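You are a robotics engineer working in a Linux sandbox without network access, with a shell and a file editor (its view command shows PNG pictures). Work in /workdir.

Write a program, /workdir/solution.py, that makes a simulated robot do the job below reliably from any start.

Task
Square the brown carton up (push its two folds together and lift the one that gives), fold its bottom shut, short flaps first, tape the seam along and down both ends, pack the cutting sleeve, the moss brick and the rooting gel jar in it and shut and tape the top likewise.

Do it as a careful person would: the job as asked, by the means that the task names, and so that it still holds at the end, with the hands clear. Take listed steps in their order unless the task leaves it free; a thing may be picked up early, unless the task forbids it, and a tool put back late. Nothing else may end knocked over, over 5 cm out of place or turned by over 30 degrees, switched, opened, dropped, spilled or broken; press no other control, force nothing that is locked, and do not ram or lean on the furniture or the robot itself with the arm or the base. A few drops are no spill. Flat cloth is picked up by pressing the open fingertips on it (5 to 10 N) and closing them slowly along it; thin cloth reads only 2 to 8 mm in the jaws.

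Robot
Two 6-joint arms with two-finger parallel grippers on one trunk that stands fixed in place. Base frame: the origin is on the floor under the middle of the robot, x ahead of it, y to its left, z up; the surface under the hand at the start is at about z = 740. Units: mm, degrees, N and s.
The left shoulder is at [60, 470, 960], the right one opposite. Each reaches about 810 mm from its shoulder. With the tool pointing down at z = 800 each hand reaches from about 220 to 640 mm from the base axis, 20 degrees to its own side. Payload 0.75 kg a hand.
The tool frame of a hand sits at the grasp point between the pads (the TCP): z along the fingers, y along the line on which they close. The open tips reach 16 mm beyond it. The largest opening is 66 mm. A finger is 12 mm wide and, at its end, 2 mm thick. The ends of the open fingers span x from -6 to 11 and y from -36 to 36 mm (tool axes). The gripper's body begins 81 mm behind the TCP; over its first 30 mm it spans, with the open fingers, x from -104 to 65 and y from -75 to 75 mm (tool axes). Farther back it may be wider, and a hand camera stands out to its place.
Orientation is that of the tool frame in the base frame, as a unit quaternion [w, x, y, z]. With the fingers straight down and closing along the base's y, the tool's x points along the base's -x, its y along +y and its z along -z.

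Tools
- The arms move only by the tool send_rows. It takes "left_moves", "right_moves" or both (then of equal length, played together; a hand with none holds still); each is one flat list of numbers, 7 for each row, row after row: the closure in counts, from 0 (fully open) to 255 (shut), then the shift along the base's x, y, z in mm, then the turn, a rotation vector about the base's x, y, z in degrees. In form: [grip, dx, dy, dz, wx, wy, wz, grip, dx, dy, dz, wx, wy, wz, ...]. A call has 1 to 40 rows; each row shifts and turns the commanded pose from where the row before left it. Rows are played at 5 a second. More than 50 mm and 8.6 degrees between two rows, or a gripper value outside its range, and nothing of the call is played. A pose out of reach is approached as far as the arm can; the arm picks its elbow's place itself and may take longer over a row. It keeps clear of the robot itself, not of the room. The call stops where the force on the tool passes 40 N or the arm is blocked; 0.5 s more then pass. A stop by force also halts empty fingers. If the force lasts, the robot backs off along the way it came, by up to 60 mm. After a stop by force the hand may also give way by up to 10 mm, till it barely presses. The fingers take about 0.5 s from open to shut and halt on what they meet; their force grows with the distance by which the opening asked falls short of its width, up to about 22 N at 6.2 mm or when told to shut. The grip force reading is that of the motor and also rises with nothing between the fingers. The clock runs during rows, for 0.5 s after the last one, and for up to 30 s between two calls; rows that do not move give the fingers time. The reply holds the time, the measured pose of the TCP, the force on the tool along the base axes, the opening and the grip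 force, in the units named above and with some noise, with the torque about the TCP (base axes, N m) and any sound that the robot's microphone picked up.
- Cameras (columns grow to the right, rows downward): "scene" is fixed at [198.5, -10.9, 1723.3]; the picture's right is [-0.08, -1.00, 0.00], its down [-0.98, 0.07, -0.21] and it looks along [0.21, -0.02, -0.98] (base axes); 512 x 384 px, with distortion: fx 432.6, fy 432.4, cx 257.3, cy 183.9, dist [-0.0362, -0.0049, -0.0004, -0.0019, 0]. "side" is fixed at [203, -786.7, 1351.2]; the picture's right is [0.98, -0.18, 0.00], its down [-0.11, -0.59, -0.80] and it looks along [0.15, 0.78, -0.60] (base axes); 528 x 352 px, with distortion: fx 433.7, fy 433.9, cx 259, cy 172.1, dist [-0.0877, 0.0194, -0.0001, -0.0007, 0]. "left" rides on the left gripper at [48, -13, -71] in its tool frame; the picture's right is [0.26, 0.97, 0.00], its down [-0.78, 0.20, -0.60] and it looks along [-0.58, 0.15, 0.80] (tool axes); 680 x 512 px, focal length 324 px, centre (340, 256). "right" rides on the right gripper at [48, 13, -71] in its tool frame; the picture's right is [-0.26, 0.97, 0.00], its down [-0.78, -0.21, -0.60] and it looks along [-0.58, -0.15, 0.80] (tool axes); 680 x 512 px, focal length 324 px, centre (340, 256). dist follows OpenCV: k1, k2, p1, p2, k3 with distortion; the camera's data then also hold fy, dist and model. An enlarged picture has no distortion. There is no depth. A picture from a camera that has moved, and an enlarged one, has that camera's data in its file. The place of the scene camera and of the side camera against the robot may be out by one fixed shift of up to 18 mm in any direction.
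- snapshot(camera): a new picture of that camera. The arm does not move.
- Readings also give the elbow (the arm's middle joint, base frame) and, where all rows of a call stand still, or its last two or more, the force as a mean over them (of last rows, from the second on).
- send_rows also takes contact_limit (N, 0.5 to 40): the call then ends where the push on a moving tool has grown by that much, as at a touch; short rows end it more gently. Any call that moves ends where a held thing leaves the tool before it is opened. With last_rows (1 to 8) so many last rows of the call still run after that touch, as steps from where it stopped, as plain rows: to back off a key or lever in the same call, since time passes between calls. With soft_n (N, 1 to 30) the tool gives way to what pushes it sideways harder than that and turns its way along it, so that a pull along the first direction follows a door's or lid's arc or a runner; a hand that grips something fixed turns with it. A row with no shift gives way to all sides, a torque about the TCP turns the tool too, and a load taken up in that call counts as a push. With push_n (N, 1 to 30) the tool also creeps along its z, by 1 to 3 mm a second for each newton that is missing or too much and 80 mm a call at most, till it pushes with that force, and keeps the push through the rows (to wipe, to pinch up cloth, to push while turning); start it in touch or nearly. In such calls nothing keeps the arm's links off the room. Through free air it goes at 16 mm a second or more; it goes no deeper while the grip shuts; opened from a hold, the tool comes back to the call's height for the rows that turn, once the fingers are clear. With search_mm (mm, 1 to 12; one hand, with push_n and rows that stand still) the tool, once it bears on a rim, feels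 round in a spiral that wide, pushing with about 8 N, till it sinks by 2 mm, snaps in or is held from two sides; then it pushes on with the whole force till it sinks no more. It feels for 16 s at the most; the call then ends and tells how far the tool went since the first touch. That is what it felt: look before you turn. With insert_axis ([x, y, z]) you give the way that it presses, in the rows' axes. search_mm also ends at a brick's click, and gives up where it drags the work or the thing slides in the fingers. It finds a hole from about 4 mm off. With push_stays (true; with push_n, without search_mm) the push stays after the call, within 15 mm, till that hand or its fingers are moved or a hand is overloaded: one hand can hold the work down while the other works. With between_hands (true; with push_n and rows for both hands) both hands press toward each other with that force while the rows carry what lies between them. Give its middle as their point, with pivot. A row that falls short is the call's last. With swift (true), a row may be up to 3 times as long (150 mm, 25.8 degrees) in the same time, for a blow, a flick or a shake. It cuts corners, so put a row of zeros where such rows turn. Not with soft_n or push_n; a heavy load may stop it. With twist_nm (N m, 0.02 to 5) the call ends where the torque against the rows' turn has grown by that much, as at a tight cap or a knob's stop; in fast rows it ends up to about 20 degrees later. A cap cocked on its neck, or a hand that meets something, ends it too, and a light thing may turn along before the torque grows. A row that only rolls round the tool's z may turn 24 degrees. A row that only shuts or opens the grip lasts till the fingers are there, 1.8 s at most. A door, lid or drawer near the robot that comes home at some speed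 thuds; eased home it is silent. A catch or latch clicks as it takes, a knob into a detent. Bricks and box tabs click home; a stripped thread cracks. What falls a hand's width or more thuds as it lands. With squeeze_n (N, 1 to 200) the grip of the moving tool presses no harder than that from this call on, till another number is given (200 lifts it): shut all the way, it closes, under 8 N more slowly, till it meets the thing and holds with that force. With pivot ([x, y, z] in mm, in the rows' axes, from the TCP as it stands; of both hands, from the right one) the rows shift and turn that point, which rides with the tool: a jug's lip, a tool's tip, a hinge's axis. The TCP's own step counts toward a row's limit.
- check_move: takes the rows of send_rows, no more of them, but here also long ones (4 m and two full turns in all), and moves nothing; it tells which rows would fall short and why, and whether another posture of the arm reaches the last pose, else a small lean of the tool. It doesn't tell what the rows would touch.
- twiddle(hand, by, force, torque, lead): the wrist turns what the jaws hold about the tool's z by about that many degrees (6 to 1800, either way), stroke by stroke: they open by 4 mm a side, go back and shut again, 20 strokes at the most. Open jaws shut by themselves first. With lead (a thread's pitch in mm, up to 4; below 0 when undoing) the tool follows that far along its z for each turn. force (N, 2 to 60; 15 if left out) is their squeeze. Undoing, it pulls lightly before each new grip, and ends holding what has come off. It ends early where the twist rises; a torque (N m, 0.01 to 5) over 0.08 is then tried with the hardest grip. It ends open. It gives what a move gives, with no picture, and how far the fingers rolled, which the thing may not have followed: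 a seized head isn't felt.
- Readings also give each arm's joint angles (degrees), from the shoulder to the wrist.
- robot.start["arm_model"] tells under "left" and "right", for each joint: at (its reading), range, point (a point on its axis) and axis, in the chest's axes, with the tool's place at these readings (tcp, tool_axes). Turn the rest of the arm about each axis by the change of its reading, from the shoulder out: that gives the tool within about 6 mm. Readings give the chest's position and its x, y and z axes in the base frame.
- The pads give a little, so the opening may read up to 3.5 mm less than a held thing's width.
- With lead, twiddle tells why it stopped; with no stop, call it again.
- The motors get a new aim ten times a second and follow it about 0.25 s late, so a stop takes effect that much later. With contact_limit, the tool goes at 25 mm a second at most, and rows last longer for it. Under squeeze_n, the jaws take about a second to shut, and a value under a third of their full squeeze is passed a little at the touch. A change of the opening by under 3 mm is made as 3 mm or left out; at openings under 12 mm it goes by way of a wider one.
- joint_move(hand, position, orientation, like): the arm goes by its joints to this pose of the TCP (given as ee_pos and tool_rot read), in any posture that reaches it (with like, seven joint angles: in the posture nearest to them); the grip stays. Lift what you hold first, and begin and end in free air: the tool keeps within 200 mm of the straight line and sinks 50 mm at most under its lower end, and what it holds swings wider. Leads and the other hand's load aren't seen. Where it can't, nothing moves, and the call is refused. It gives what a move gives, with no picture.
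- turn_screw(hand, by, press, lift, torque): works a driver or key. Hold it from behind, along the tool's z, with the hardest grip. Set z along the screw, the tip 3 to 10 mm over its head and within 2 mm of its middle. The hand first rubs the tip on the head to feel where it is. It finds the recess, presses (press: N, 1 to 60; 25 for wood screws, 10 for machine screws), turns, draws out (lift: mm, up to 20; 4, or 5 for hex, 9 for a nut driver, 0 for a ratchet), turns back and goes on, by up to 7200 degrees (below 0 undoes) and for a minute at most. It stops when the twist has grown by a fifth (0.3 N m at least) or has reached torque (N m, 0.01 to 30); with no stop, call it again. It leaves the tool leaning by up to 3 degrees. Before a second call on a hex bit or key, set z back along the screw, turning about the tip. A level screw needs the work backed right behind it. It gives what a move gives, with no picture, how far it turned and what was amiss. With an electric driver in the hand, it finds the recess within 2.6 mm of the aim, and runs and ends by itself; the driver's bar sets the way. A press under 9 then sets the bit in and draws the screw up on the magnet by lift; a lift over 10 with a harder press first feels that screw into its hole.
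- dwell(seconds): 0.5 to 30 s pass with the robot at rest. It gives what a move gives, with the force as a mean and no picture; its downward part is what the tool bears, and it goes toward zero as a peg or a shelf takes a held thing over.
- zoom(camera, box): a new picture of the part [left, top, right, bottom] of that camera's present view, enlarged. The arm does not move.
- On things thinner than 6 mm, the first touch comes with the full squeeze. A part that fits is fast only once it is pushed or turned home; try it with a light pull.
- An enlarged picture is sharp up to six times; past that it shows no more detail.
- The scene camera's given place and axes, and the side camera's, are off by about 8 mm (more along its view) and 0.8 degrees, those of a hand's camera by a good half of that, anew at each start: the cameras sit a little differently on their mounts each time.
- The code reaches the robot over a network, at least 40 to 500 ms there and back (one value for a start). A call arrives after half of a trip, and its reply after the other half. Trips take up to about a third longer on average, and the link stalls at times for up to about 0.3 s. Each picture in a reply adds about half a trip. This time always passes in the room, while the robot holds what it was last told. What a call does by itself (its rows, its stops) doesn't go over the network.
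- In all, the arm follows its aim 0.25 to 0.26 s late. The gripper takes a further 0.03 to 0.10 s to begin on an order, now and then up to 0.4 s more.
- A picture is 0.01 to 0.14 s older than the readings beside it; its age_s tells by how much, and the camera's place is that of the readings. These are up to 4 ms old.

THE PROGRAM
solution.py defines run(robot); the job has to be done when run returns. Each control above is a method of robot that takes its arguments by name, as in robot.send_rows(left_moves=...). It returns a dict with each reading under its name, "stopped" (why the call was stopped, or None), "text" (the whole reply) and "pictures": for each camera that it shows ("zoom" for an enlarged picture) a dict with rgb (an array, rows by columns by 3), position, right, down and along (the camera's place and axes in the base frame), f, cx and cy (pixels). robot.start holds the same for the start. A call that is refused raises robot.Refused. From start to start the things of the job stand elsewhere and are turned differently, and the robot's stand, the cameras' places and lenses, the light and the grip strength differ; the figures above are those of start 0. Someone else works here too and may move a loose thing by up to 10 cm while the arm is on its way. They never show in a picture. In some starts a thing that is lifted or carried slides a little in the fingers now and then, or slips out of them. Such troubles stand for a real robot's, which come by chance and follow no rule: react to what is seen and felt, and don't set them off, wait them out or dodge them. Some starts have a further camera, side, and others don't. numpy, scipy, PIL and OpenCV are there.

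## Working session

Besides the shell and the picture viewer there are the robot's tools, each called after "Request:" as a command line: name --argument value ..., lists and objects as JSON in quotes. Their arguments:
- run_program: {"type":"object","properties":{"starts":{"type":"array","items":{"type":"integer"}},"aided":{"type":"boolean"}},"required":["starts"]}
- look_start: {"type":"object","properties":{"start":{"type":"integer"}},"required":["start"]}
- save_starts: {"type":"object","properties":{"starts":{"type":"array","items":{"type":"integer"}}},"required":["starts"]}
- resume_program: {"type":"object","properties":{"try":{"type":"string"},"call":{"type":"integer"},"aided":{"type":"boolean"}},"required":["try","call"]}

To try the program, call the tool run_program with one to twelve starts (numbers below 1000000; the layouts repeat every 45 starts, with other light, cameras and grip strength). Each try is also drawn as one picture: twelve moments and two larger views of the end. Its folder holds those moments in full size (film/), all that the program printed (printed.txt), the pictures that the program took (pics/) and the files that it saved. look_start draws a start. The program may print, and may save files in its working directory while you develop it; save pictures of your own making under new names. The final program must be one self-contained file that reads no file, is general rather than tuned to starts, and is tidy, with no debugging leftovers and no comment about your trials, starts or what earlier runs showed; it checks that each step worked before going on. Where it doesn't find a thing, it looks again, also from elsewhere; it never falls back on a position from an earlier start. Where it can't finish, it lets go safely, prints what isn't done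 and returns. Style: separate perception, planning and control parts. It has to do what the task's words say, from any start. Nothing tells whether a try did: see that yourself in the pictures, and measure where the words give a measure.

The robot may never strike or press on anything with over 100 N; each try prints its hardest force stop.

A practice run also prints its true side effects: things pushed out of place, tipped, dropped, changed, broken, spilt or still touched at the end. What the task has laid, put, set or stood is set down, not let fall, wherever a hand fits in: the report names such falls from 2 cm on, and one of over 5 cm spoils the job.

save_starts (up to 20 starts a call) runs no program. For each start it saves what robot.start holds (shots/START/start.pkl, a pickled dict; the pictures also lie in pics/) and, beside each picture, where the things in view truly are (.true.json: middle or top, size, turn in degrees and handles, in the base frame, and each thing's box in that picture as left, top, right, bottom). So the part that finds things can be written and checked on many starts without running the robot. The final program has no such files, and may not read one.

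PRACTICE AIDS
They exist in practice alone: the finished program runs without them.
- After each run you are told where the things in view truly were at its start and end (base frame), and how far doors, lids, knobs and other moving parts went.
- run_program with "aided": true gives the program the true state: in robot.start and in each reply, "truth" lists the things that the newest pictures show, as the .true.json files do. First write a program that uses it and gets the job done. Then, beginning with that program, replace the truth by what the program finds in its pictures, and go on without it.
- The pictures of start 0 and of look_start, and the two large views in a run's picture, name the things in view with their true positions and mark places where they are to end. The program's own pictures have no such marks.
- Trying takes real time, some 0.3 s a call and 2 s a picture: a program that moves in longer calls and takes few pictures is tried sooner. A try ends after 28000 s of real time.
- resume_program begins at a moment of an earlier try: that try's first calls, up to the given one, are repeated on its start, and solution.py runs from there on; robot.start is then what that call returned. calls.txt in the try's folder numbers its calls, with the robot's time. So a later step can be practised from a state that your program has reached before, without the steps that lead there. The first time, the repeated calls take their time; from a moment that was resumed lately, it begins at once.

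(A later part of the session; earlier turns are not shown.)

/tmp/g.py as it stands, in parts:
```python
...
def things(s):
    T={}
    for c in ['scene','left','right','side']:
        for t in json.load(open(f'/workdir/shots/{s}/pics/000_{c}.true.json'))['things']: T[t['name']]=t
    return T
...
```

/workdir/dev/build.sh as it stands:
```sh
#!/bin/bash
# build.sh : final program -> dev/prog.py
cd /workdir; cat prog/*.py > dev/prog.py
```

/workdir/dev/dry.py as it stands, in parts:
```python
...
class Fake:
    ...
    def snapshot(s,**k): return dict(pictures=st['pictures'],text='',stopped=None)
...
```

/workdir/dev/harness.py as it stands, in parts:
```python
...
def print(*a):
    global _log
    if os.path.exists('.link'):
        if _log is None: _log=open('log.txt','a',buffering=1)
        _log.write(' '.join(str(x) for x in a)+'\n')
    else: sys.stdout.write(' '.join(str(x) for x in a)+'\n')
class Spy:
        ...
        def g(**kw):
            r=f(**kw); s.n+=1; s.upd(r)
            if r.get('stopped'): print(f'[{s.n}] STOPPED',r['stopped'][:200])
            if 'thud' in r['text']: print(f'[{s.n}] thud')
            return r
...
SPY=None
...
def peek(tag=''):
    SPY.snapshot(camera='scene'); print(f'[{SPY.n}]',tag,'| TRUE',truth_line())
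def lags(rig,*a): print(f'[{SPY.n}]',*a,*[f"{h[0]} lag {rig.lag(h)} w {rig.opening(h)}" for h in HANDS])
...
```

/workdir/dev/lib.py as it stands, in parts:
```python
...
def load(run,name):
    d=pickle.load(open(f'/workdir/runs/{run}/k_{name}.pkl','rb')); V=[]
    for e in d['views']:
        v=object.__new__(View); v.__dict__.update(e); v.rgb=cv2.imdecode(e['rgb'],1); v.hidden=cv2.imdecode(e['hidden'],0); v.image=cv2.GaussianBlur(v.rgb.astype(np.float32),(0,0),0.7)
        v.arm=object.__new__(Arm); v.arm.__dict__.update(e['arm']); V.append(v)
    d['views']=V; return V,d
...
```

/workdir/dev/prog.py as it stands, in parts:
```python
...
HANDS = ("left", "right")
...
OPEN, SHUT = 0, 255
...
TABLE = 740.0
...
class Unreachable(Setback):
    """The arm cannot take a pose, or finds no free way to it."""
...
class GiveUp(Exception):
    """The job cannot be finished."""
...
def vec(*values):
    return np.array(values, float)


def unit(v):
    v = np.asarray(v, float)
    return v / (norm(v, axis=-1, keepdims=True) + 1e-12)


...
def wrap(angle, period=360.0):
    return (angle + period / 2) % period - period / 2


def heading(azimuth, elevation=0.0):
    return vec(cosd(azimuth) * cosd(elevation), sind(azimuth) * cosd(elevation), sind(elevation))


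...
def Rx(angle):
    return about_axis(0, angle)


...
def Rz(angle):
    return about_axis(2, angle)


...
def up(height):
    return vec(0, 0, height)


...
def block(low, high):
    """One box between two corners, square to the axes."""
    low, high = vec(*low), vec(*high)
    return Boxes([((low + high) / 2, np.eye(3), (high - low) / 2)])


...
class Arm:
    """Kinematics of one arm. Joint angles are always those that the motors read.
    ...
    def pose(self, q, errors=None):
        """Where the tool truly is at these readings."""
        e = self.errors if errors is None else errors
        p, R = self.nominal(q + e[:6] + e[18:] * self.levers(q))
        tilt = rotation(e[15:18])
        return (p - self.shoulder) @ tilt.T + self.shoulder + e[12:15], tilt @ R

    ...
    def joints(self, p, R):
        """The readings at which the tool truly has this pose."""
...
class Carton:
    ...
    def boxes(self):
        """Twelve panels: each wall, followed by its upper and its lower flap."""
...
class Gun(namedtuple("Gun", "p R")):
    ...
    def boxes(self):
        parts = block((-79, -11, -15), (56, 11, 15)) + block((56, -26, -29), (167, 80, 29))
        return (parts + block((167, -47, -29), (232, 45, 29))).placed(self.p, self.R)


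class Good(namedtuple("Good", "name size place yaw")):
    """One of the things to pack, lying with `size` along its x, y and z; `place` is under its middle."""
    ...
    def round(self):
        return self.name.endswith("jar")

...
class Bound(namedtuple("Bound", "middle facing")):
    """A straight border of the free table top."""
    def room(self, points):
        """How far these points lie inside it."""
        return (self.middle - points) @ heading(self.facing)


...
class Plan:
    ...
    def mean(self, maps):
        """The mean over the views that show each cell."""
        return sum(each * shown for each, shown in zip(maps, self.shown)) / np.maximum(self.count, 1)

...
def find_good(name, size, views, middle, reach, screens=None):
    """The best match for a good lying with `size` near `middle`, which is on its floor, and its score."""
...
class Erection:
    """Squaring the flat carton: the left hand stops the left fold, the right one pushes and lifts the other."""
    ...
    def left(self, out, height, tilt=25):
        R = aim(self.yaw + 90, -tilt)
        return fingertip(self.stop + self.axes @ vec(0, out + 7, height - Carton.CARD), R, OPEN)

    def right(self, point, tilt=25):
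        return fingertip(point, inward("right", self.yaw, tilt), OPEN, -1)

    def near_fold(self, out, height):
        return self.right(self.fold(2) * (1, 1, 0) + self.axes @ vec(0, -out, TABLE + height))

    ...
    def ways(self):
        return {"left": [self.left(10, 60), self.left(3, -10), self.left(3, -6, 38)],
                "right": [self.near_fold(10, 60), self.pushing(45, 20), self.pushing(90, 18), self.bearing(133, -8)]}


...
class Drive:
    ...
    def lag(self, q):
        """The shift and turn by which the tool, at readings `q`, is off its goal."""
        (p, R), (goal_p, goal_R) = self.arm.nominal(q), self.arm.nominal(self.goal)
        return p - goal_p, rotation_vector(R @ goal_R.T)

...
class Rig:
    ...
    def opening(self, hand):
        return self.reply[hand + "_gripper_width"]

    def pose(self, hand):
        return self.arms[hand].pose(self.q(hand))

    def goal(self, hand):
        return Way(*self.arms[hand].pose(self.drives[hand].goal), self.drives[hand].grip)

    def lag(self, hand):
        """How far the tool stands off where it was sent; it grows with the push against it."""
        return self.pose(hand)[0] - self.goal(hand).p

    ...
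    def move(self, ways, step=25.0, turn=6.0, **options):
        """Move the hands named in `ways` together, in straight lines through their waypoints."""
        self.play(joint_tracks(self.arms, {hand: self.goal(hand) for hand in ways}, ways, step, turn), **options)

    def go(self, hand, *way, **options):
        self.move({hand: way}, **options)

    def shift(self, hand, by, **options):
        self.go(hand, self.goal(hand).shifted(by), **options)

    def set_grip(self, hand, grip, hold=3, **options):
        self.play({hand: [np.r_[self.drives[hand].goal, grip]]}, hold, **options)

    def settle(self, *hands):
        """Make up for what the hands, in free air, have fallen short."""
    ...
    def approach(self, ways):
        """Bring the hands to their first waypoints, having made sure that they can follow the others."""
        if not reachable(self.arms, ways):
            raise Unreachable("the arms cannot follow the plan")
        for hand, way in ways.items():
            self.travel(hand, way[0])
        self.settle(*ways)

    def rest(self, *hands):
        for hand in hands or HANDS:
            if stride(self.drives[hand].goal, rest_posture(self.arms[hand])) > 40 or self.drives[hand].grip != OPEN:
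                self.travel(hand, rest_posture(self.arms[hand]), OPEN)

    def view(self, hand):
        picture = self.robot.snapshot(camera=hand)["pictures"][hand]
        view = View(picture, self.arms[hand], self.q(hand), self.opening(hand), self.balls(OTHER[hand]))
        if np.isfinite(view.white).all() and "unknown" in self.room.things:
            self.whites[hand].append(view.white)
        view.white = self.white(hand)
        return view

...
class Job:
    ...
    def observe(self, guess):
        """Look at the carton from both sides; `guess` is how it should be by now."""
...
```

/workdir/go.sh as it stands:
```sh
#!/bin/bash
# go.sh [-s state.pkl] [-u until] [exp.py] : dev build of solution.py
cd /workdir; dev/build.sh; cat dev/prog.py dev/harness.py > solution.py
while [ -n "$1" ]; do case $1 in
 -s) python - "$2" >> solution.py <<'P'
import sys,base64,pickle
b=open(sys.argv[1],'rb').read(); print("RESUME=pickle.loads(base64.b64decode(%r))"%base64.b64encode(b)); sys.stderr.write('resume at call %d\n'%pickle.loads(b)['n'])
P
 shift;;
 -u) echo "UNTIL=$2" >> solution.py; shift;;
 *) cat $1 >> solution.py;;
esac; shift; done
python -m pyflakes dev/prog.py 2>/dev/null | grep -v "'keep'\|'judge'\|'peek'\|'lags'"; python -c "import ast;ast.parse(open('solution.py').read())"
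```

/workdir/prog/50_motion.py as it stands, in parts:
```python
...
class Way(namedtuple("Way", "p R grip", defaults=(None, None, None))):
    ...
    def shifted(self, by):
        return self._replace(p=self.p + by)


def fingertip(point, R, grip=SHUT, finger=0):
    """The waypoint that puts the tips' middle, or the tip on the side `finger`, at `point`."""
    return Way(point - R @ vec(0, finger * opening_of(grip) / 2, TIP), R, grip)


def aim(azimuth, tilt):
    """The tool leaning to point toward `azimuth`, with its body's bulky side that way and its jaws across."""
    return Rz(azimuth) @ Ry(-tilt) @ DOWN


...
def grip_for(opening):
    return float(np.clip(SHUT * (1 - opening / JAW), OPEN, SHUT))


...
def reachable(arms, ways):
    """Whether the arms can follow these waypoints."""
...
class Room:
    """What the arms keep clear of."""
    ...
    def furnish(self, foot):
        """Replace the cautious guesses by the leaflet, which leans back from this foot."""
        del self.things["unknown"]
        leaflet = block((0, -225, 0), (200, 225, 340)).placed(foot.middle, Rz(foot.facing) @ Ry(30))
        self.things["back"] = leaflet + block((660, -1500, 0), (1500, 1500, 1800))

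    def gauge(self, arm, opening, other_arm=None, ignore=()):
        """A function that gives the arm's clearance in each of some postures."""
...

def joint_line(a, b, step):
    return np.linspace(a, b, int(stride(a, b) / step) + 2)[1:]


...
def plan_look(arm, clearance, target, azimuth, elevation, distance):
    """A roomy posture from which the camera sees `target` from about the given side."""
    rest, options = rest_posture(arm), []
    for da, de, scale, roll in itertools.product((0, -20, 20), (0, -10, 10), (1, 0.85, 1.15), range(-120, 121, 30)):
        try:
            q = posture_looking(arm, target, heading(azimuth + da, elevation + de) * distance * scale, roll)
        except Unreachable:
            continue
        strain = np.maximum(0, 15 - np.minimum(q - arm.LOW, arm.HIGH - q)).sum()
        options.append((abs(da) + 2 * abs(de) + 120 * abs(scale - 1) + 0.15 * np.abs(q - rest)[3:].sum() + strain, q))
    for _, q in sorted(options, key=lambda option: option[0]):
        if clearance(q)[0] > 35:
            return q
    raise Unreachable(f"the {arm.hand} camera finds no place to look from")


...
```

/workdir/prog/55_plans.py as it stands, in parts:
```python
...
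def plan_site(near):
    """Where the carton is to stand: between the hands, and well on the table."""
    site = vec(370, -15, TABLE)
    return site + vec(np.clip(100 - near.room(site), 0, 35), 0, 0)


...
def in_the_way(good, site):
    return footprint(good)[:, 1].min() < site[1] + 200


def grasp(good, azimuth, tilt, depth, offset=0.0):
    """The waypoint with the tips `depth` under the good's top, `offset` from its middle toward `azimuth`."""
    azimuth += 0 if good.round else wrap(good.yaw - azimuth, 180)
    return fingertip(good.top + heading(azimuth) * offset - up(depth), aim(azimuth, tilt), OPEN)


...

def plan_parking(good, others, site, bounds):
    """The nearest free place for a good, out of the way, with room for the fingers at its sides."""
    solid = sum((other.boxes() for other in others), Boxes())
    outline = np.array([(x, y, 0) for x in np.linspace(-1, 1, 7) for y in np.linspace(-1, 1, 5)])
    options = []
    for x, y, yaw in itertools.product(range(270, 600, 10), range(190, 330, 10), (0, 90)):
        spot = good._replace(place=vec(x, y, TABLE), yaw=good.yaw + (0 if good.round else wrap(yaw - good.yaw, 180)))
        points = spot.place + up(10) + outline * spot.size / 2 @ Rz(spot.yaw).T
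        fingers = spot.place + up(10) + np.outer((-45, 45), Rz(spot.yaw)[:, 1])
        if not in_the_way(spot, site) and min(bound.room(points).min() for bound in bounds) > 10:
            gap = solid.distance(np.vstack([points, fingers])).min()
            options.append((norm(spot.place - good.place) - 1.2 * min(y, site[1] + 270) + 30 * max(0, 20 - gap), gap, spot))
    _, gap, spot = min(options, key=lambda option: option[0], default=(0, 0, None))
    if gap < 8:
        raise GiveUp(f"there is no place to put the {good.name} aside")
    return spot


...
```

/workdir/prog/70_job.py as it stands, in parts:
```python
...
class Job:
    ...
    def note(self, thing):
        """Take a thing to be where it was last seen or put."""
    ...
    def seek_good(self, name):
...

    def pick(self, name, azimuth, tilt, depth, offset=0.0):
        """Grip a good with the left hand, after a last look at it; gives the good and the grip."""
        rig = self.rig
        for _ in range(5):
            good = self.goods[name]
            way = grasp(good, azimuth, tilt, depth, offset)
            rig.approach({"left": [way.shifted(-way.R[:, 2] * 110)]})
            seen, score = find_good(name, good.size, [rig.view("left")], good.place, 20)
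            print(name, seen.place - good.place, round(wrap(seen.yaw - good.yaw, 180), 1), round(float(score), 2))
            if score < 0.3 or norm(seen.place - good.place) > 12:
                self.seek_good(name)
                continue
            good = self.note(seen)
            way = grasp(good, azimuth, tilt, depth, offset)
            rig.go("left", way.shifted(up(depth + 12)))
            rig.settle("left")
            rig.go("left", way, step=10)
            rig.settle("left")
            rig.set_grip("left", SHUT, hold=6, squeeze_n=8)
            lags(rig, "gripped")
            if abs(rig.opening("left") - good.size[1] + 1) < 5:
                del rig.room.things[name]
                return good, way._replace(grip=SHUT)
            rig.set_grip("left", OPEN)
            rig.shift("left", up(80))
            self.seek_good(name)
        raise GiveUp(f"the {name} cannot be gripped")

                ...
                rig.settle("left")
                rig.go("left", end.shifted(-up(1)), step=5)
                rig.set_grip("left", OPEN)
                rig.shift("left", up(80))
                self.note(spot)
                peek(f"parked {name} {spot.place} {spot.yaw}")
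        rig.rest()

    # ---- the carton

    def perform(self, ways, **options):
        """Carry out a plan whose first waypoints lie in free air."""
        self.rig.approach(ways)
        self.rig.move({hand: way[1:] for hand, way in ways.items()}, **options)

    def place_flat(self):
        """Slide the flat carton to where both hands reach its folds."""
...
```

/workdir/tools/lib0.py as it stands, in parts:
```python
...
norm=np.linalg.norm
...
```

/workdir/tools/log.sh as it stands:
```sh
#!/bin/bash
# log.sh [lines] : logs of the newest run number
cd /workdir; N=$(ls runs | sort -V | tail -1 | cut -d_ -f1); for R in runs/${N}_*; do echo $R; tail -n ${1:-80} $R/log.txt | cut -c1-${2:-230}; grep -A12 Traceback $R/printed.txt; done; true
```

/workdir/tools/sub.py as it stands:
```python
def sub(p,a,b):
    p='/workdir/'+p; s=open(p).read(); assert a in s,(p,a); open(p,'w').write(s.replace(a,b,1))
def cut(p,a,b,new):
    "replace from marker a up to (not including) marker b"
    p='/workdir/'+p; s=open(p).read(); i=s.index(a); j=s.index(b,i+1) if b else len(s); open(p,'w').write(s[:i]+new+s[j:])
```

```bash
cd /workdir && PYTHONPATH=tools python - <<'E'
from sub import *
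cut('prog/55_plans.py','def grasp(good','def plan_parking','''class Grip(namedtuple("Grip", "tilt depth offset")):
    """A hold on a good: the tool leans along its x, the tips `depth` under its top and `offset` from its middle."""

    def on(self, good, lift=0.0):
        point = good.top + heading(good.yaw) * self.offset + up(lift - self.depth)
        return fingertip(point, aim(good.yaw, self.tilt), grip_for(good.size[1] + 18))

    def hover(self, good):
        way = self.on(good)
        return way.shifted(-way.R[:, 2] * 110)


def guises(good):
    """The same good, given with each yaw that its shape allows."""
    yaws = range(-180, 91, 30) if good.round else [wrap(good.yaw + turn + 50) - 50 for turn in (0, 180)]
    return [good._replace(yaw=yaw) for yaw in yaws]


def swing(grip, good, goal, lift):
    """The waypoints that carry a good over to lie above its goal."""
    return [grip.on(good._replace(place=good.place + share * (goal.place - good.place),
                                  yaw=good.yaw + share * (goal.yaw - good.yaw)), lift)._replace(grip=SHUT)
            for share in np.linspace(0, 1, 6)]


def plan_pick(arm, clearance, good, grips, onward):
    """The grip, and the good's guise for it, with the most room and the least strain.

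    `onward(grip, good)` gives the waypoints that have to be reachable afterwards.
    """
    options = []
    for (rank, grip), guise in itertools.product(enumerate(grips), guises(good)):
        way = [grip.hover(guise), grip.on(guise, grip.depth + 12), grip.on(guise)]
        if reachable({arm.hand: arm}, {arm.hand: way + onward(grip, guise)}):
            q = arm.joints(way[-1].p, way[-1].R)
            options.append((10 * rank + 0.1 * abs(guise.yaw + 50) + 8 * max(0, 8 - clearance(q)[0]) + strain(q), grip, guise))
    if not options:
        raise Unreachable(f"the {good.name} lies out of reach")
    return min(options, key=lambda option: option[0])[1:]


''')
sub('prog/55_plans.py',"yaw=good.yaw + (0 if good.round else wrap(yaw - good.yaw, 180)))","yaw=-yaw)")
sub('prog/50_motion.py','''        strain = np.maximum(0, 15 - np.minimum(q - arm.LOW, arm.HIGH - q)).sum()
''','')
sub('prog/50_motion.py',"[3:].sum() + strain, q))","[3:].sum() + strain(q), q))")
sub('prog/50_motion.py','''def joint_line(''','''def strain(q):
    """By how many degrees in all the joints are nearer to their limits than is comfortable."""
    return np.maximum(0, 15 - np.minimum(q - Arm.LOW, Arm.HIGH - q)).sum()


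def joint_line(''')
cut('prog/70_job.py','    def pick(self','    # ---- the carton','''    def pick(self, name, grips, onward):
        """Grip a good with the left hand, after a last look at it; gives the grip and the good."""
        rig = self.rig
        for _ in range(5):
            clearance = rig.gauge("left", grip_for(self.goods[name].size[1] + 18), ignore=[name], alone=True)
            grip, good = plan_pick(rig.arms["left"], clearance, self.goods[name], grips, onward)
            rig.approach({"left": [grip.hover(good)]})
            seen, score = find_good(name, good.size, [rig.view("left")], good.place, 20)
            turn = 0 if good.round else wrap(seen.yaw - good.yaw, 180)
            print(name, grip, good.yaw, seen.place - good.place, turn, round(float(score), 2))
            if score < 0.3 or norm(seen.place - good.place) > 12 or abs(turn) > 10:
                self.seek_good(name)
                continue
            good = self.note(seen._replace(yaw=good.yaw + turn))
            for lift in (grip.depth + 12, 0):
                rig.go("left", grip.on(good, lift), step=15)
                rig.settle("left")
            rig.set_grip("left", SHUT, hold=6, squeeze_n=8)
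            lags(rig, "gripped")
            if abs(rig.opening("left") - good.size[1] + 1) < 5:
                del rig.room.things[name]
                return grip, good
            rig.set_grip("left", OPEN)
            rig.shift("left", up(80))
            self.seek_good(name)
        raise GiveUp(f"the {name} cannot be gripped")

    def park(self):
        """Put the goods aside that lie where the carton is to be worked on."""
        rig = self.rig
        grips = [Grip(tilt, 20, offset) for offset in (0, -20) for tilt in (15, 25, 35, 45)]
        for name in Good.SIZES:
            if in_the_way(self.goods[name], self.site):
                others = [good for good in self.goods.values() if good.name != name]
                spot = plan_parking(self.goods[name], others, self.site, self.bounds)
                grip, good = self.pick(name, grips, lambda grip, good: swing(grip, good, spot, 45) + [grip.on(spot)])
                rig.go("left", *swing(grip, good, spot, 45), grip.on(spot, 10)._replace(grip=SHUT))
                rig.settle("left")
                rig.shift("left", -up(11), step=5)
                rig.set_grip("left", grip.on(spot).grip)
                rig.go("left", grip.on(spot, 40), grip.hover(spot))
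                self.note(spot)
                peek(f"parked {name} {spot.place} {spot.yaw}")
        rig.rest()

''')
E
dev/build.sh; cd dev; cat > t_park.py <<'E'
from lib import *
import json
st=pickle.load(open('/workdir/shots/43/start.pkl','rb')); A={h:Arm(h,st) for h in HANDS}
grips = [Grip(tilt, 20, offset) for offset in (0, -20) for tilt in (15, 25, 35, 45)]
for s in range(45):
    T={}
    for f in glob.glob(f'/workdir/shots/{s}/pics/*.true.json'): T.update({t['name']:t for t in json.load(open(f))['things']})
    if not all(n in T for n in Good.SIZES): print(s,'missing'); continue
    G={n:Good(n,z,vec(*T[n]['centre'][:2],TABLE),T[n]['yaw']) for n,z in Good.SIZES.items()}
    m=np.mean([g.place for g in G.values()],0); near=m[0]-205; left=max(270,m[1]+250)
    B=[Bound(vec(near,0,TABLE),180),Bound(vec(400,left,TABLE),90),Bound(vec(m[0]+170,0,TABLE),0)]; site=plan_site(B[0]); o=''
    for n in G:
        if in_the_way(G[n],site):
            try:
                others=[g for g in G.values() if g.name!=n]; spot=plan_parking(G[n],others,site,B); R=Room(); R.furnish(B[2]); R.things.update({g.name:g.boxes() for g in others})
                cl=R.gauge(A['left'],G[n].size[1]+18); grip,g=plan_pick(A['left'],cl,G[n],grips,lambda grip,good:swing(grip,good,spot,45)+[grip.on(spot)])
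                w=grip.on(g); o+=f" | {int(grip.tilt)},{grip.offset} az{g.yaw:.0f} c{cl(A['left'].joints(w.p,w.R))[0]:.0f} ->{spot.place[0]:.0f},{spot.place[1]:.0f},{spot.yaw}"; G[n]=spot
            except Exception as e: o+=f' | {e} {G[n].place}'
    print(s,o)
E
time python t_park.py
```

```text
0  | 15,0 az-100 c17 ->490,250,0 | 15,0 az-95 c-0 ->350,250,0 | 15,0 az0 c19 ->320,320,-90
1  | 15,0 az-79 c17 ->540,250,0 | 15,0 az102 c8 ->400,270,0 | 15,0 az-90 c19 ->310,250,0
2  | 15,0 az-89 c17 ->550,250,0 | 15,0 az-88 c11 ->410,250,0 | 15,0 az-90 c19 ->320,250,0
3  | the cutting sleeve lies out of reach [558.  13. 740.] | 15,0 az-90 c3 ->440,230,0 | 15,0 az-60 c19 ->350,230,0
4  | the cutting sleeve lies out of reach [558.   2. 740.] | 15,0 az-71 c2 ->450,230,0 | 15,0 az-60 c19 ->360,230,0
5  | 25,0 az-90 c17 ->540,250,0 | 15,0 az-90 c11 ->400,250,0 | 15,0 az-30 c19 ->310,250,0
6  | 15,0 az-87 c17 ->560,260,-90 | 15,0 az-109 c11 ->460,250,0 | 15,0 az-90 c19 ->370,250,0
7  | 15,0 az-112 c17 ->500,250,0 | 15,0 az-90 c11 ->360,250,0 | 15,0 az-90 c19 ->270,250,0
8  | 15,0 az-73 c17 ->540,250,0 | 15,-20 az-91 c-0 ->400,250,0 | 15,0 az-30 c19 ->310,250,0
9  | 15,0 az-76 c11 ->460,230,-90
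10  | 15,0 az-74 c17 ->450,250,0 | 15,0 az-81 c6 ->310,250,0 | there is no place to put the rooting gel jar aside [279.  87. 740.]
11  | 25,0 az-74 c17 ->540,250,0 | 15,0 az-83 c-4 ->400,250,0 | 15,0 az-30 c19 ->310,250,0
12  | 15,0 az-88 c17 ->500,260,-90 | 15,0 az93 c11 ->410,250,-90
13  | 25,0 az-95 c17 ->500,250,0 | 15,0 az-71 c11 ->360,250,0 | 15,0 az0 c19 ->270,250,0
14  | 25,-20 az-93 c15 ->550,250,0 | 15,0 az-91 c11 ->410,250,0 | 15,0 az-30 c19 ->320,250,0
15  | 15,0 az-109 c17 ->500,250,0 | 15,0 az-91 c11 ->360,250,0 | 15,0 az0 c19 ->270,250,0
16  | 15,0 az-81 c17 ->540,250,0 | 15,0 az-90 c11 ->400,250,0 | 15,0 az-90 c19 ->310,250,0
17  | the cutting sleeve lies out of reach [562.  66. 740.] | 15,0 az-89 c11 ->450,250,0 | 15,0 az-30 c19 ->360,250,0
18  | the cutting sleeve lies out of reach [595.  61. 740.] | 15,0 az-79 c1 ->500,250,0 | 15,0 az-60 c19 ->410,250,0
19  | 15,0 az-102 c12 ->560,260,-90 | 15,0 az-78 c11 ->470,250,0 | 15,0 az-90 c19 ->370,250,0
20  | the cutting sleeve lies out of reach [517. -10. 740.] | 15,0 az-90 c11 ->420,230,0 | 15,0 az-60 c19 ->320,230,0
21  | 25,0 az-121 c17 ->500,250,0 | 15,0 az-91 c11 ->360,250,0 | 15,0 az0 c19 ->270,250,0
22  | 15,0 az-90 c17 ->560,260,-90 | 15,0 az94 c-2 ->440,250,-90 | 15,0 az-120 c13 ->360,250,0
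23  | 15,0 az-98 c17 ->490,250,0 | 15,0 az-83 c11 ->350,250,0 | 35,0 az30 c10 ->270,310,0
24  | 15,0 az-83 c17 ->540,250,0 | 15,0 az-87 c-2 ->400,250,0 | 15,0 az-90 c19 ->310,250,0
25  | 15,0 az-92 c17 ->490,250,0 | 15,0 az-88 c9 ->350,250,0 | 15,0 az0 c19 ->320,320,-90
26  | 25,0 az-79 c17 ->500,230,0 | 15,0 az-111 c9 ->360,230,0 | 15,0 az-60 c19 ->270,230,0
27  | 15,0 az-89 c17 ->560,260,-90 | 15,0 az-97 c11 ->460,250,0 | 15,0 az-90 c19 ->370,250,0
28  | 25,0 az-87 c-21 ->590,250,0 | 15,0 az-113 c11 ->450,260,0 | 15,0 az-90 c19 ->360,250,0
29  | 25,0 az-99 c10 ->560,260,-90 | 15,0 az-90 c11 ->470,250,0 | 15,0 az-90 c19 ->370,250,0
30  | 15,0 az-80 c17 ->580,260,-90 | 15,0 az-93 c11 ->480,250,0
31  | 15,0 az-73 c17 ->500,250,0 | 15,0 az-100 c11 ->360,250,0 | 15,0 az0 c19 ->270,250,0
32  | 15,0 az-90 c17 ->490,250,0 | 15,0 az-104 c11 ->350,250,0 | 15,0 az0 c19 ->310,320,-90
33  | 15,0 az-83 c13 ->560,260,-90 | 15,0 az-113 c11 ->470,250,0 | 15,0 az-90 c19 ->360,250,0
34  | 15,0 az-97 c17 ->510,260,-90 | 15,0 az-112 c11 ->410,250,0 | 15,0 az0 c19 ->310,250,0
35  | 15,0 az-94 c17 ->560,260,-90 | 25,0 az-95 c8 ->460,250,-90 | 15,0 az-90 c13 ->380,250,0
36  | 15,0 az-80 c15 ->500,240,0 | 15,0 az-93 c7 ->360,230,0 | 15,0 az-60 c19 ->270,230,0
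37  | 15,0 az-111 c7 ->540,250,0 | 15,0 az114 c11 ->400,270,0 | 15,0 az-90 c19 ->310,250,0
38  | 15,0 az-74 c13 ->490,250,0 | 15,0 az-89 c11 ->350,250,0 | 15,0 az0 c19 ->310,320,-90
39  | 25,-20 az-90 c-19 ->590,250,0 | 15,0 az-93 c11 ->450,250,0 | 15,0 az-60 c19 ->360,250,0
40  | 15,0 az-109 c17 ->490,250,0 | 15,0 az-92 c7 ->350,250,0 | 15,0 az0 c19 ->320,320,-90
41  | the cutting sleeve lies out of reach [601.  27. 740.] | 25,0 az-91 c6 ->490,250,0 | 15,0 az-60 c19 ->400,250,0
42  | 25,-20 az-90 c17 ->540,230,0 | 15,0 az-72 c8 ->400,230,0 | 15,0 az-60 c19 ->310,230,0
43  | 15,0 az-90 c17 ->540,250,0 | 15,0 az-90 c11 ->400,250,0 | 15,0 az-90 c19 ->310,250,0
44  | 15,0 az-90 c17 ->540,250,0 | 15,0 az-90 c11 ->400,250,0 | 15,0 az-90 c19 ->310,250,0
real	0m18.892s
user	0m18.963s
sys	0m0.083s
```

```bash
cd /workdir && PYTHONPATH=tools python - <<'E'
from sub import *
sub('prog/55_plans.py','''class Grip(namedtuple("Grip", "tilt depth offset")):
    """A hold on a good: the tool leans along its x, the tips `depth` under its top and `offset` from its middle."""''','''class Grip(namedtuple("Grip", "tilt depth offset lean", defaults=(0, 0))):
    """A hold on a good, with the tips `depth` under its top and `offset` from its middle.

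    The tool tilts along the good's length and, where the reach calls for it, leans across it.
    """''')
sub('prog/55_plans.py','aim(good.yaw, self.tilt), grip_for','Rz(good.yaw) @ Rx(self.lean) @ aim(0, self.tilt), grip_for')
sub('prog/55_plans.py','(norm(spot.place - good.place) - 1.2 * min(y, site[1] + 270) + 30','(0.2 * yaw + abs(x - 520) + 2 * abs(y - site[1] - 270) + 30')
sub('prog/55_plans.py','(10 * rank + 0.1','(5 * rank + 0.1')
sub('prog/70_job.py','[Grip(tilt, 20, offset) for offset in (0, -20) for tilt in (15, 25, 35, 45)]','[Grip(tilt, 20, offset, lean) for offset, lean in ((0, 0), (-20, 0), (-20, 10), (-30, 18)) for tilt in (15, 25, 35)]')
sub('dev/t_park.py','[Grip(tilt, 20, offset) for offset in (0, -20) for tilt in (15, 25, 35, 45)]','[Grip(tilt, 20, offset, lean) for offset, lean in ((0, 0), (-20, 0), (-20, 10), (-30, 18)) for tilt in (15, 25, 35)]')
sub('dev/t_park.py','{grip.offset} az','{grip.offset},{grip.lean} az')
sub('dev/t_park.py','    print(s,o)',"    if ',10 ' in o or ',18 ' in o or 'the' in o or 'c-' in o or ',-90' in o: print(s,o)")
sub('prog/50_motion.py','''leaflet + block((660, -1500, 0), (1500, 1500, 1800))''','''leaflet + block((660, -1500, 1050), (1500, 1500, 1800))
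        self.things["clutter"] = block((foot.middle[0] + 40, -1500, 0), (1500, 1500, 830))''')
E
dev/build.sh; cd dev; python t_park.py; python - <<'E'
import pickle
st=pickle.load(open('/workdir/shots/43/start.pkl','rb')); print(st['arm_model']['left']['range'])
E
```

```text
0  | 15,0,0 az-100 c17 ->520,260,-90 | 15,-20,0 az-95 c2 ->430,250,0 | 15,0,0 az0 c19 ->340,250,0
1  | 15,0,0 az-79 c17 ->520,250,0 | 15,0,0 az102 c8 ->380,270,0 | 15,0,0 az-90 c19 ->520,320,-90
2  | 15,0,0 az-89 c17 ->520,250,0 | 15,0,0 az-88 c11 ->380,250,0 | 15,0,0 az-90 c19 ->520,320,-90
3  | 25,-20,10 az-86 c11 ->520,230,0 | 15,0,0 az-90 c3 ->380,230,0 | 15,0,0 az-60 c19 ->290,230,0
4  | 25,-20,10 az-90 c11 ->520,230,0 | 15,-20,0 az-71 c5 ->380,230,0 | 15,0,0 az-60 c19 ->290,230,0
8  | 25,0,0 az-73 c17 ->520,250,0 | 15,-20,0 az-91 c-0 ->380,250,0 | 15,0,0 az-30 c19 ->290,250,0
9  | 15,0,0 az-76 c11 ->460,230,-90
10  | 15,0,0 az-74 c17 ->450,250,0 | 15,0,0 az-81 c6 ->310,250,0 | there is no place to put the rooting gel jar aside [279.  87. 740.]
11  | 25,0,0 az-74 c17 ->520,250,0 | 15,0,0 az-83 c-4 ->380,250,0 | 15,0,0 az-30 c19 ->290,250,0
12  | 15,0,0 az-88 c17 ->520,260,-90 | 15,0,0 az93 c11 ->430,250,0
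14  | 15,-20,10 az-93 c12 ->520,250,0 | 15,0,0 az-91 c11 ->380,250,0 | 15,0,0 az-30 c19 ->300,250,0
16  | 15,0,0 az-81 c17 ->520,250,0 | 15,0,0 az-90 c11 ->380,250,0 | 15,0,0 az-90 c19 ->520,320,-90
17  | 15,-20,10 az-95 c12 ->520,250,0 | 15,0,0 az-89 c11 ->380,250,0 | 15,0,0 az-30 c19 ->290,250,0
18  | 25,-20,10 az-93 c11 ->520,250,0 | 15,0,0 az-79 c1 ->380,250,0 | there is no place to put the rooting gel jar aside [417.  71. 740.]
19  | 15,0,0 az-102 c17 ->520,260,0 | 15,0,0 az-78 c11 ->380,250,0 | 15,0,0 az-90 c19 ->410,320,-90
20  | 25,-20,10 az-93 c11 ->500,230,0 | 15,0,0 az-90 c11 ->360,230,0 | 15,0,0 az-60 c19 ->270,230,0
21  | 25,0,0 az-121 c17 ->520,260,-90 | 15,0,0 az-91 c11 ->430,250,0 | 15,0,0 az0 c19 ->340,250,0
22  | 15,0,0 az-90 c17 ->520,260,-90 | 15,-20,10 az94 c5 ->430,280,0 | 15,0,0 az-120 c19 ->340,250,0
23  | 15,0,0 az-98 c17 ->520,260,-90 | 15,0,0 az-83 c11 ->430,250,0 | 15,0,0 az0 c19 ->340,250,0
24  | 15,0,0 az-83 c17 ->520,250,0 | 15,-20,0 az93 c3 ->380,250,0 | 15,0,0 az-90 c19 ->520,320,-90
25  | 15,0,0 az-92 c17 ->520,260,-90 | 15,0,0 az-88 c9 ->430,250,0 | 15,0,0 az0 c19 ->340,250,0
27  | 15,0,0 az-89 c17 ->520,270,0 | 15,0,0 az-97 c11 ->380,250,0 | 15,0,0 az-90 c19 ->520,210,-90
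28  | 25,0,0 az-87 c7 ->520,260,0 | 15,0,0 az-113 c11 ->370,250,0 | 15,0,0 az-90 c19 ->410,320,-90
30  | 15,0,0 az-80 c17 ->580,260,-90 | 15,0,0 az-93 c11 ->490,250,0
31  | 15,0,0 az-73 c17 ->520,260,-90 | 15,0,0 az-100 c11 ->430,250,0 | 15,0,0 az0 c19 ->340,250,0
32  | 15,0,0 az-90 c17 ->520,260,-90 | 15,0,0 az-104 c11 ->430,250,0 | 15,0,0 az0 c19 ->340,250,0
33  | 15,0,0 az-83 c13 ->520,260,0 | 15,0,0 az-113 c11 ->380,260,0 | 15,0,0 az-90 c19 ->520,320,-90
34  | 15,0,0 az-97 c17 ->520,260,-90 | 15,0,0 az-112 c11 ->430,250,0 | 15,0,0 az0 c19 ->340,250,0
35  | 15,0,0 az-94 c17 ->560,260,-90 | 15,0,0 az-95 c7 ->470,250,0 | 15,0,0 az-120 c17 ->380,250,0
37  | 15,0,0 az-111 c17 ->520,250,0 | 15,0,0 az114 c11 ->380,280,0 | 15,0,0 az-90 c19 ->520,320,-90
38  | 15,0,0 az-74 c13 ->520,260,-90 | 15,0,0 az-89 c11 ->430,250,0 | 15,0,0 az0 c19 ->340,250,0
39  | 15,-20,10 az-90 c12 ->520,250,0 | 15,0,0 az-93 c11 ->380,250,0 | 15,0,0 az-60 c19 ->520,310,-90
40  | 15,0,0 az-109 c17 ->520,260,-90 | 15,0,0 az-92 c7 ->430,250,0 | 15,0,0 az0 c19 ->340,250,0
41  | 25,-30,18 az-80 c7 ->520,250,0 | 15,-20,0 az-91 c11 ->380,250,0 | there is no place to put the rooting gel jar aside [418.  47. 740.]
43  | 25,0,0 az-90 c17 ->520,250,0 | 15,0,0 az-90 c11 ->380,250,0 | 15,0,0 az-90 c19 ->520,320,-90
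44  | 25,0,0 az-90 c17 ->520,250,0 | 15,0,0 az-90 c11 ->380,250,0 | 15,0,0 az-90 c19 ->520,320,-90
[[-175.0, 175.0], [-104.0, 70.0], [0.0, 0.0], [2.0, 178.0], [-175.0, 175.0], [-105.0, 126.0], [-175.0, 175.0]]
```

```bash
cd /workdir && sed -i 's/(0.2 \* yaw + abs(x - 520) + 2 \* abs(y - site\[1\] - 270)/(abs(x - 560) + 4 * abs(y - site[1] - 270)/' prog/55_plans.py && dev/build.sh && cd dev && sed -i "s/if ',10 ' in o.*: print/if 'the' in o or 'c-' in o or s<6: print/" t_park.py && python t_park.py; cd ..; ./go.sh -s runs/065_start21/st_01.pkl
```

```text
0  | 15,0,0 az-100 c17 ->540,260,-90 | 15,-20,0 az-95 c2 ->450,250,0 | 15,0,0 az0 c19 ->360,250,0
1  | 15,0,0 az-79 c17 ->560,260,-90 | 15,0,0 az102 c8 ->470,250,0 | 15,0,0 az-90 c19 ->380,250,0
2  | 15,0,0 az-89 c17 ->560,260,-90 | 15,0,0 az-88 c11 ->470,250,0 | 15,0,0 az-90 c19 ->380,250,0
3  | 25,-20,10 az-86 c11 ->540,230,0 | 15,0,0 az-90 c3 ->400,230,0 | 15,0,0 az-60 c19 ->310,230,0
4  | 25,-20,10 az-90 c11 ->540,230,0 | 25,-20,0 az-71 c8 ->400,230,0 | 15,0,0 az-60 c19 ->310,230,0
5  | 25,0,0 az-90 c17 ->540,250,0 | 15,0,0 az-90 c11 ->400,250,0 | 15,0,0 az-30 c19 ->310,250,0
8  | 25,0,0 az-73 c17 ->540,250,0 | 15,-20,0 az-91 c-0 ->400,250,0 | 15,0,0 az-30 c19 ->310,250,0
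10  | 15,0,0 az-74 c17 ->450,250,0 | 15,0,0 az-81 c6 ->310,250,0 | there is no place to put the rooting gel jar aside [279.  87. 740.]
11  | 25,0,0 az-74 c17 ->540,250,0 | 15,0,0 az-83 c-4 ->400,250,0 | 15,0,0 az-30 c19 ->310,250,0resume at call 103
```

Request:
resume_program --try "065_start21" --call 103 --aided true

```text
start 21: the program ran to its end; ended at 449 s after 135 calls; force stops 0; side effects: none; picture: runs/066_start21/film.png
truly, at the start (base frame, mm): brown carton middle [373.0, -171.0, 742.0], turned -61.0 degrees; cutting sleeve middle [512.0, 83.0, 759.0], turned -121.0 degrees; brown carton inside top [335.0, -193.0, 818.0], turned -61.0 degrees; moss brick middle [402.0, 82.0, 756.0], turned -91.0 degrees; rooting gel jar middle [319.0, 129.0, 760.0], turned -123.0 degrees; brown carton front bottom flap middle [296.0, -214.0, 742.0], turned to 0.0 degrees (shut 90.0, open 0.0); brown carton back bottom flap middle [369.0, -345.0, 751.0], turned to 0.0 degrees (shut 90.0, open 0.0); brown carton left bottom flap middle [282.0, -182.0, 748.0], turned to 0.0 degrees (shut 90.0, open 0.0); brown carton back wall middle [447.0, -302.0, 751.0], turned to 178.0 degrees (shut 90.0, open 0.0); brown carton left wall middle [356.0, -140.0, 748.0], turned to 2.0 degrees (shut 90.0, open 0.0); brown carton right bottom flap middle [390.0, -374.0, 744.0], turned to -0.0 degrees (shut 90.0, open 0.0); brown carton right wall middle [464.0, -332.0, 744.0], turned to 2.0 degrees (shut 90.0, open 0.0); brown carton front top flap middle [451.0, -127.0, 742.0], turned to 0.0 degrees (shut 90.0, open 0.0); brown carton left top flap middle [430.0, -99.0, 748.0], turned to 0.0 degrees (shut 90.0, open 0.0); brown carton back top flap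 middle [524.0, -258.0, 751.0], turned to 0.0 degrees (shut 90.0, open 0.0); brown carton right top flap middle [538.0, -291.0, 744.0], turned to -0.0 degrees (shut 90.0, open 0.0)
truly, at the end (base frame, mm): brown carton middle [295.0, -22.0, 866.0], turned -89.0 degrees; cutting sleeve middle [556.0, 263.0, 759.0], turned -90.0 degrees; brown carton inside top [371.0, -21.0, 911.0], turned -89.0 degrees; moss brick middle [470.0, 252.0, 756.0], turned 0.0 degrees; rooting gel jar middle [379.0, 253.0, 760.0], turned -123.0 degrees; brown carton right bottom flap middle [372.0, -141.0, 951.0], turned to -0.0 degrees (shut 90.0, open 0.0); brown carton left bottom flap middle [370.0, 82.0, 951.0], turned to -0.0 degrees (shut 90.0, open 0.0); brown carton front bottom flap middle [295.0, -22.0, 955.0], turned to 0.0 degrees (shut 90.0, open 0.0); brown carton back bottom flap middle [447.0, -37.0, 955.0], turned to 0.2 degrees (shut 90.0, open 0.0); brown carton right wall middle [372.0, -141.0, 866.0], turned to 83.4 degrees (shut 90.0, open 0.0); brown carton left wall middle [370.0, 82.0, 866.0], turned to 83.4 degrees (shut 90.0, open 0.0); brown carton back wall middle [448.0, -37.0, 866.0], turned to 96.6 degrees (shut 90.0, open 0.0); brown carton right top flap middle [372.0, -141.0, 782.0], turned to -0.0 degrees (shut 90.0, open 0.0); brown carton left top flap middle [370.0, 82.0, 782.0], turned to 0.0 degrees (shut 90.0, open 0.0); brown carton front top flap middle [295.0, -22.0, 778.0], turned to 0.9 degrees (shut 90.0, open 0.0); brown carton back top flap middle [447.0, -37.0, 778.0], turned to 0.3 degrees (shut 90.0, open 0.0)
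truly, parts that move: brown carton front bottom flap turns from 90 (shut) to 0 (open) degrees: 0 at the start, 0 to 0.1 on the way, 0 at the end; brown carton back bottom flap turns from 90 (shut) to 0 (open) degrees: 0 at the start, 0 to 0.2 on the way, 0.2 at the end; brown carton left bottom flap turns from 90 (shut) to 0 (open) degrees: 0 at the start, 0 to 0 on the way, -0 at the end; brown carton back wall turns from 90 (shut) to 0 (open) degrees: 178 at the start, 45 to 178 on the way, 96.6 at the end; brown carton left wall turns from 90 (shut) to 0 (open) degrees: 2 at the start, 2 to 135 on the way, 83.4 at the end; brown carton right bottom flap turns from 90 (shut) to 0 (open) degrees: -0 at the start, -0 to -0 on the way, -0 at the end; brown carton right wall turns from 90 (shut) to 0 (open) degrees: 2 at the start, 2 to 135 on the way, 83.4 at the end; brown carton front top flap turns from 90 (shut) to 0 (open) degrees: 0 at the start, 0 to 0.9 on the way, 0.9 at the end
```

```bash
cd /workdir && tools/log.sh
```

```text
runs/066_start21
## park
cutting sleeve Grip(tilt=15, depth=20, offset=-20, lean=10) -121.5 [1.  0.5 0. ] 0.0 0.54
[111] gripped l lag [-0.8  0.7 -0.5] w 44.0 r lag [-0.9 -0.4 -3.5] w 66.0
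[119] parked cutting sleeve [560. 260. 740.] -90 | TRUE baw=178 carton[373, -171, 742] y-61 t0 leaflet[713, 136, 873] y-86 t0 sleeve[556, 263, 759] y-90 t0 lw=2 brick[402, 82, 756] y-91 t0 gun[373, -556, 769] y26 t0 rw=2 jar[319, 
moss brick Grip(tilt=15, depth=20, offset=0, lean=0) -90.0 [1.5 0.  0. ] -2.0 0.77
[130] gripped l lag [-0.2  1.2 -2.4] w 50.9 r lag [-1.9 -0.1 -2.3] w 66.0
[137] parked moss brick [470. 250. 740.] 0 | TRUE baw=178 carton[373, -171, 742] y-61 t0 leaflet[713, 136, 873] y-86 t0 sleeve[556, 263, 759] y-90 t0 brick[470, 252, 756] y0 t0 gun[373, -556, 769] y26 t0 rw=2 jar[319, 129, 760] y-
rooting gel jar Grip(tilt=15, depth=20, offset=0, lean=0) 0 [-1.5  0.   0. ] 0 0.78
[148] gripped l lag [ 2.  -3.8  2.2] w 47.2 r lag [-2.2 -0.5 -1.1] w 66.0
[154] parked rooting gel jar [380. 250. 740.] 0 | TRUE baw=178 carton[373, -171, 742] y-61 t0 leaflet[713, 136, 873] y-86 t0 sleeve[556, 263, 759] y-90 t0 lw=2 brick[470, 252, 756] y0 t0 gun[373, -556, 769] y26 t0 rw=2 jar[379, 25
== saved 02 call 156 t 58
## place_flat
[165] TRUE [ 388.  -117.1  743.8  -80.1    2. ] [-0.4  0.   4.5  0.1] [-0.6  6.1  1.5  0.7] tilt 0 ERR [-0.1 -0.5  0.6  0.   0. ] [0. 0. 0. 0.] 0.91
[175] TRUE [ 382.  -112.1  743.8  -82.1    2. ] [-0.6  0.   1.2 -0.2] [-1.   0.   0.   0.5] tilt 0 ERR [ 0.   0.1 -0.4  0.1 -0.1] [0. 0. 0. 0.] 0.96
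[183] TRUE [ 383.  -111.1  743.8  -82.1    2. ] [-0.5  0.   0.5  0.1] [-0.2  0.  -0.   0.3] tilt 0 ERR [ 1.1 -0.5  1.  -0.2 -0.1] [0. 0. 0. 0.] 0.98
== saved 03 call 183 t 91
## square
[190] touch l lag [3.6 0.8 8.4] w 66.0 r lag [ 3.4 -6.7 -0.4] w 66.0
[192] lifted | TRUE baw=178 carton[385, -106, 750] y-82 t4 sleeve[556, 263, 759] y-90 t0 lw=2 brick[470, 252, 756] y0 t0 rw=2 jar[379, 253, 760] y-123 t0
[193] push l lag [3.8 0.5 7.9] w 66.0 r lag [  5.1 -13.7  -3.2] w 66.0
[194]  | TRUE baw=178 carton[385, -106, 750] y-82 t4 sleeve[556, 263, 759] y-90 t0 lw=2 brick[470, 252, 756] y0 t0 rw=2 jar[379, 253, 760] y-123 t0
[195] push l lag [4.7 0.7 8.4] w 65.9 r lag [  7.4 -19.   -3.5] w 66.1
[196]  | TRUE baw=178 carton[386, -106, 750] y-81 t4 sleeve[556, 263, 759] y-90 t0 lw=2 brick[470, 252, 756] y0 t0 rw=2 jar[379, 253, 760] y-123 t0
[197] 15 l lag [4.  0.3 6.3] w 65.8 r lag [  6.8 -17.1  -3.3] w 66.0
[198] 22 l lag [4.  0.8 6.6] w 65.8 r lag [  7.6 -21.3  -3.4] w 66.1
[199] 30 l lag [4.6 1.8 6.4] w 65.8 r lag [  5.8 -15.2  -0.4] w 66.0
[200] 40 l lag [4.7 1.9 6.4] w 65.8 r lag [  6.7 -12.9   0.4] w 66.0
[201] 55 l lag [4.9 2.1 7. ] w 66.0 r lag [ 6.7 -8.4  4.4] w 66.0
[202] 70 l lag [4.6 2.1 7.1] w 66.0 r lag [ 3.6 -3.5  5.8] w 66.0
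[203] 80 l lag [5.  1.9 7.3] w 66.0 r lag [ 3.9 -2.6  6.6] w 65.8
[204] 90 l lag [4.8 2.  7.8] w 66.0 r lag [ 3.6 -2.   7.1] w 65.8
[205] up | TRUE baw=86 carton[386, -105, 745] y-81 t2 sleeve[556, 263, 759] y-90 t0 lw=94 brick[470, 252, 756] y0 t0 rw=94 jar[379, 253, 760] y-123 t0
[209] over l lag [-2.3  1.3 -3.8] w 66.0 r lag [ 6.5 -0.5 14.4] w 65.5
[210]  | TRUE baw=45 carton[390, -105, 742] y-81 t0 sleeve[556, 263, 759] y-90 t0 lw=135 brick[470, 252, 756] y0 t0 rw=135 jar[379, 253, 760] y-123 t0
[216] TRUE [ 385.  -116.1  743.8  -81.1   83.5] [ 0.1  0.6 -0.2  0.1] [-0.2  0.   0.1  0.2] tilt 0 ERR [ 0.4 -0.3  0.2 -0.6  0.1] [0. 0. 0. 0.] 0.88
== saved 04 call 216 t 152
## stand_up
[226] pinched l lag [-3.   1.3 -5.3] w 66.0 r lag [-0.5 -0.3 -0.7] w 2.8
[238] TRUE [370.4 -30.6 866.5 -89.1  83.4] [ 0.  -0.   0.2 -0. ] [ 0.9 -0.   0.3  0. ] tilt 90 ERR [ 0.4  0.2  0.1 -0.7 -0.2] [ 0.4 -0.8  0.5 -0.2] 0.78
== saved 05 call 238 t 182
```

```bash
cd /workdir
cat > exp/f1.py <<'E'
def experiment(job):
    rig=job.rig
    for lift in (6,36,70):
        plan=Erection(job.carton); rig.approach(plan.ways())
        rig.move({"left": [plan.left(10, 15)], "right": [plan.near_fold(8, 20)]}); rig.settle(*HANDS)
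        rig.move({"left": [plan.left(7, -10), plan.left(3, -10)], "right": [plan.near_fold(8, 6), plan.near_fold(-12, 6)]}, step=5)
        def way(push,h):
            d=plan.axes@vec(0,-np.sqrt(370**2-(h-6)**2),h-6); return plan.right(plan.stop*(1,1,0)+up(TABLE+6)+d-unit(d)*push)
        for push in (14,20,26,32,38):
            rig.go("right",way(push,lift),step=5,hold=2); SPY.snapshot(camera='scene')
            p,R=rig.pose("right"); tip=p+R@vec(0,-33,16)
            print(lift,push,'lag',rig.lag('right'),rig.lag('left'),'dist',round(norm(tip-plan.stop),1),'th',SPY.truth['left wall']['now'],rig.reply['right_wrist_force'])
            if SPY.truth['left wall']['now']>6: break
        if SPY.truth['left wall']['now']>6: break
        rig.go("right",way(14,lift),way(14,6),way(-10,6),way(-10,60),step=8); rig.go("left",plan.left(10,60)); job.observe(job.carton)
E
./go.sh -s runs/066_start21/st_03.pkl exp/f1.py
```

```text
resume at call 183
```

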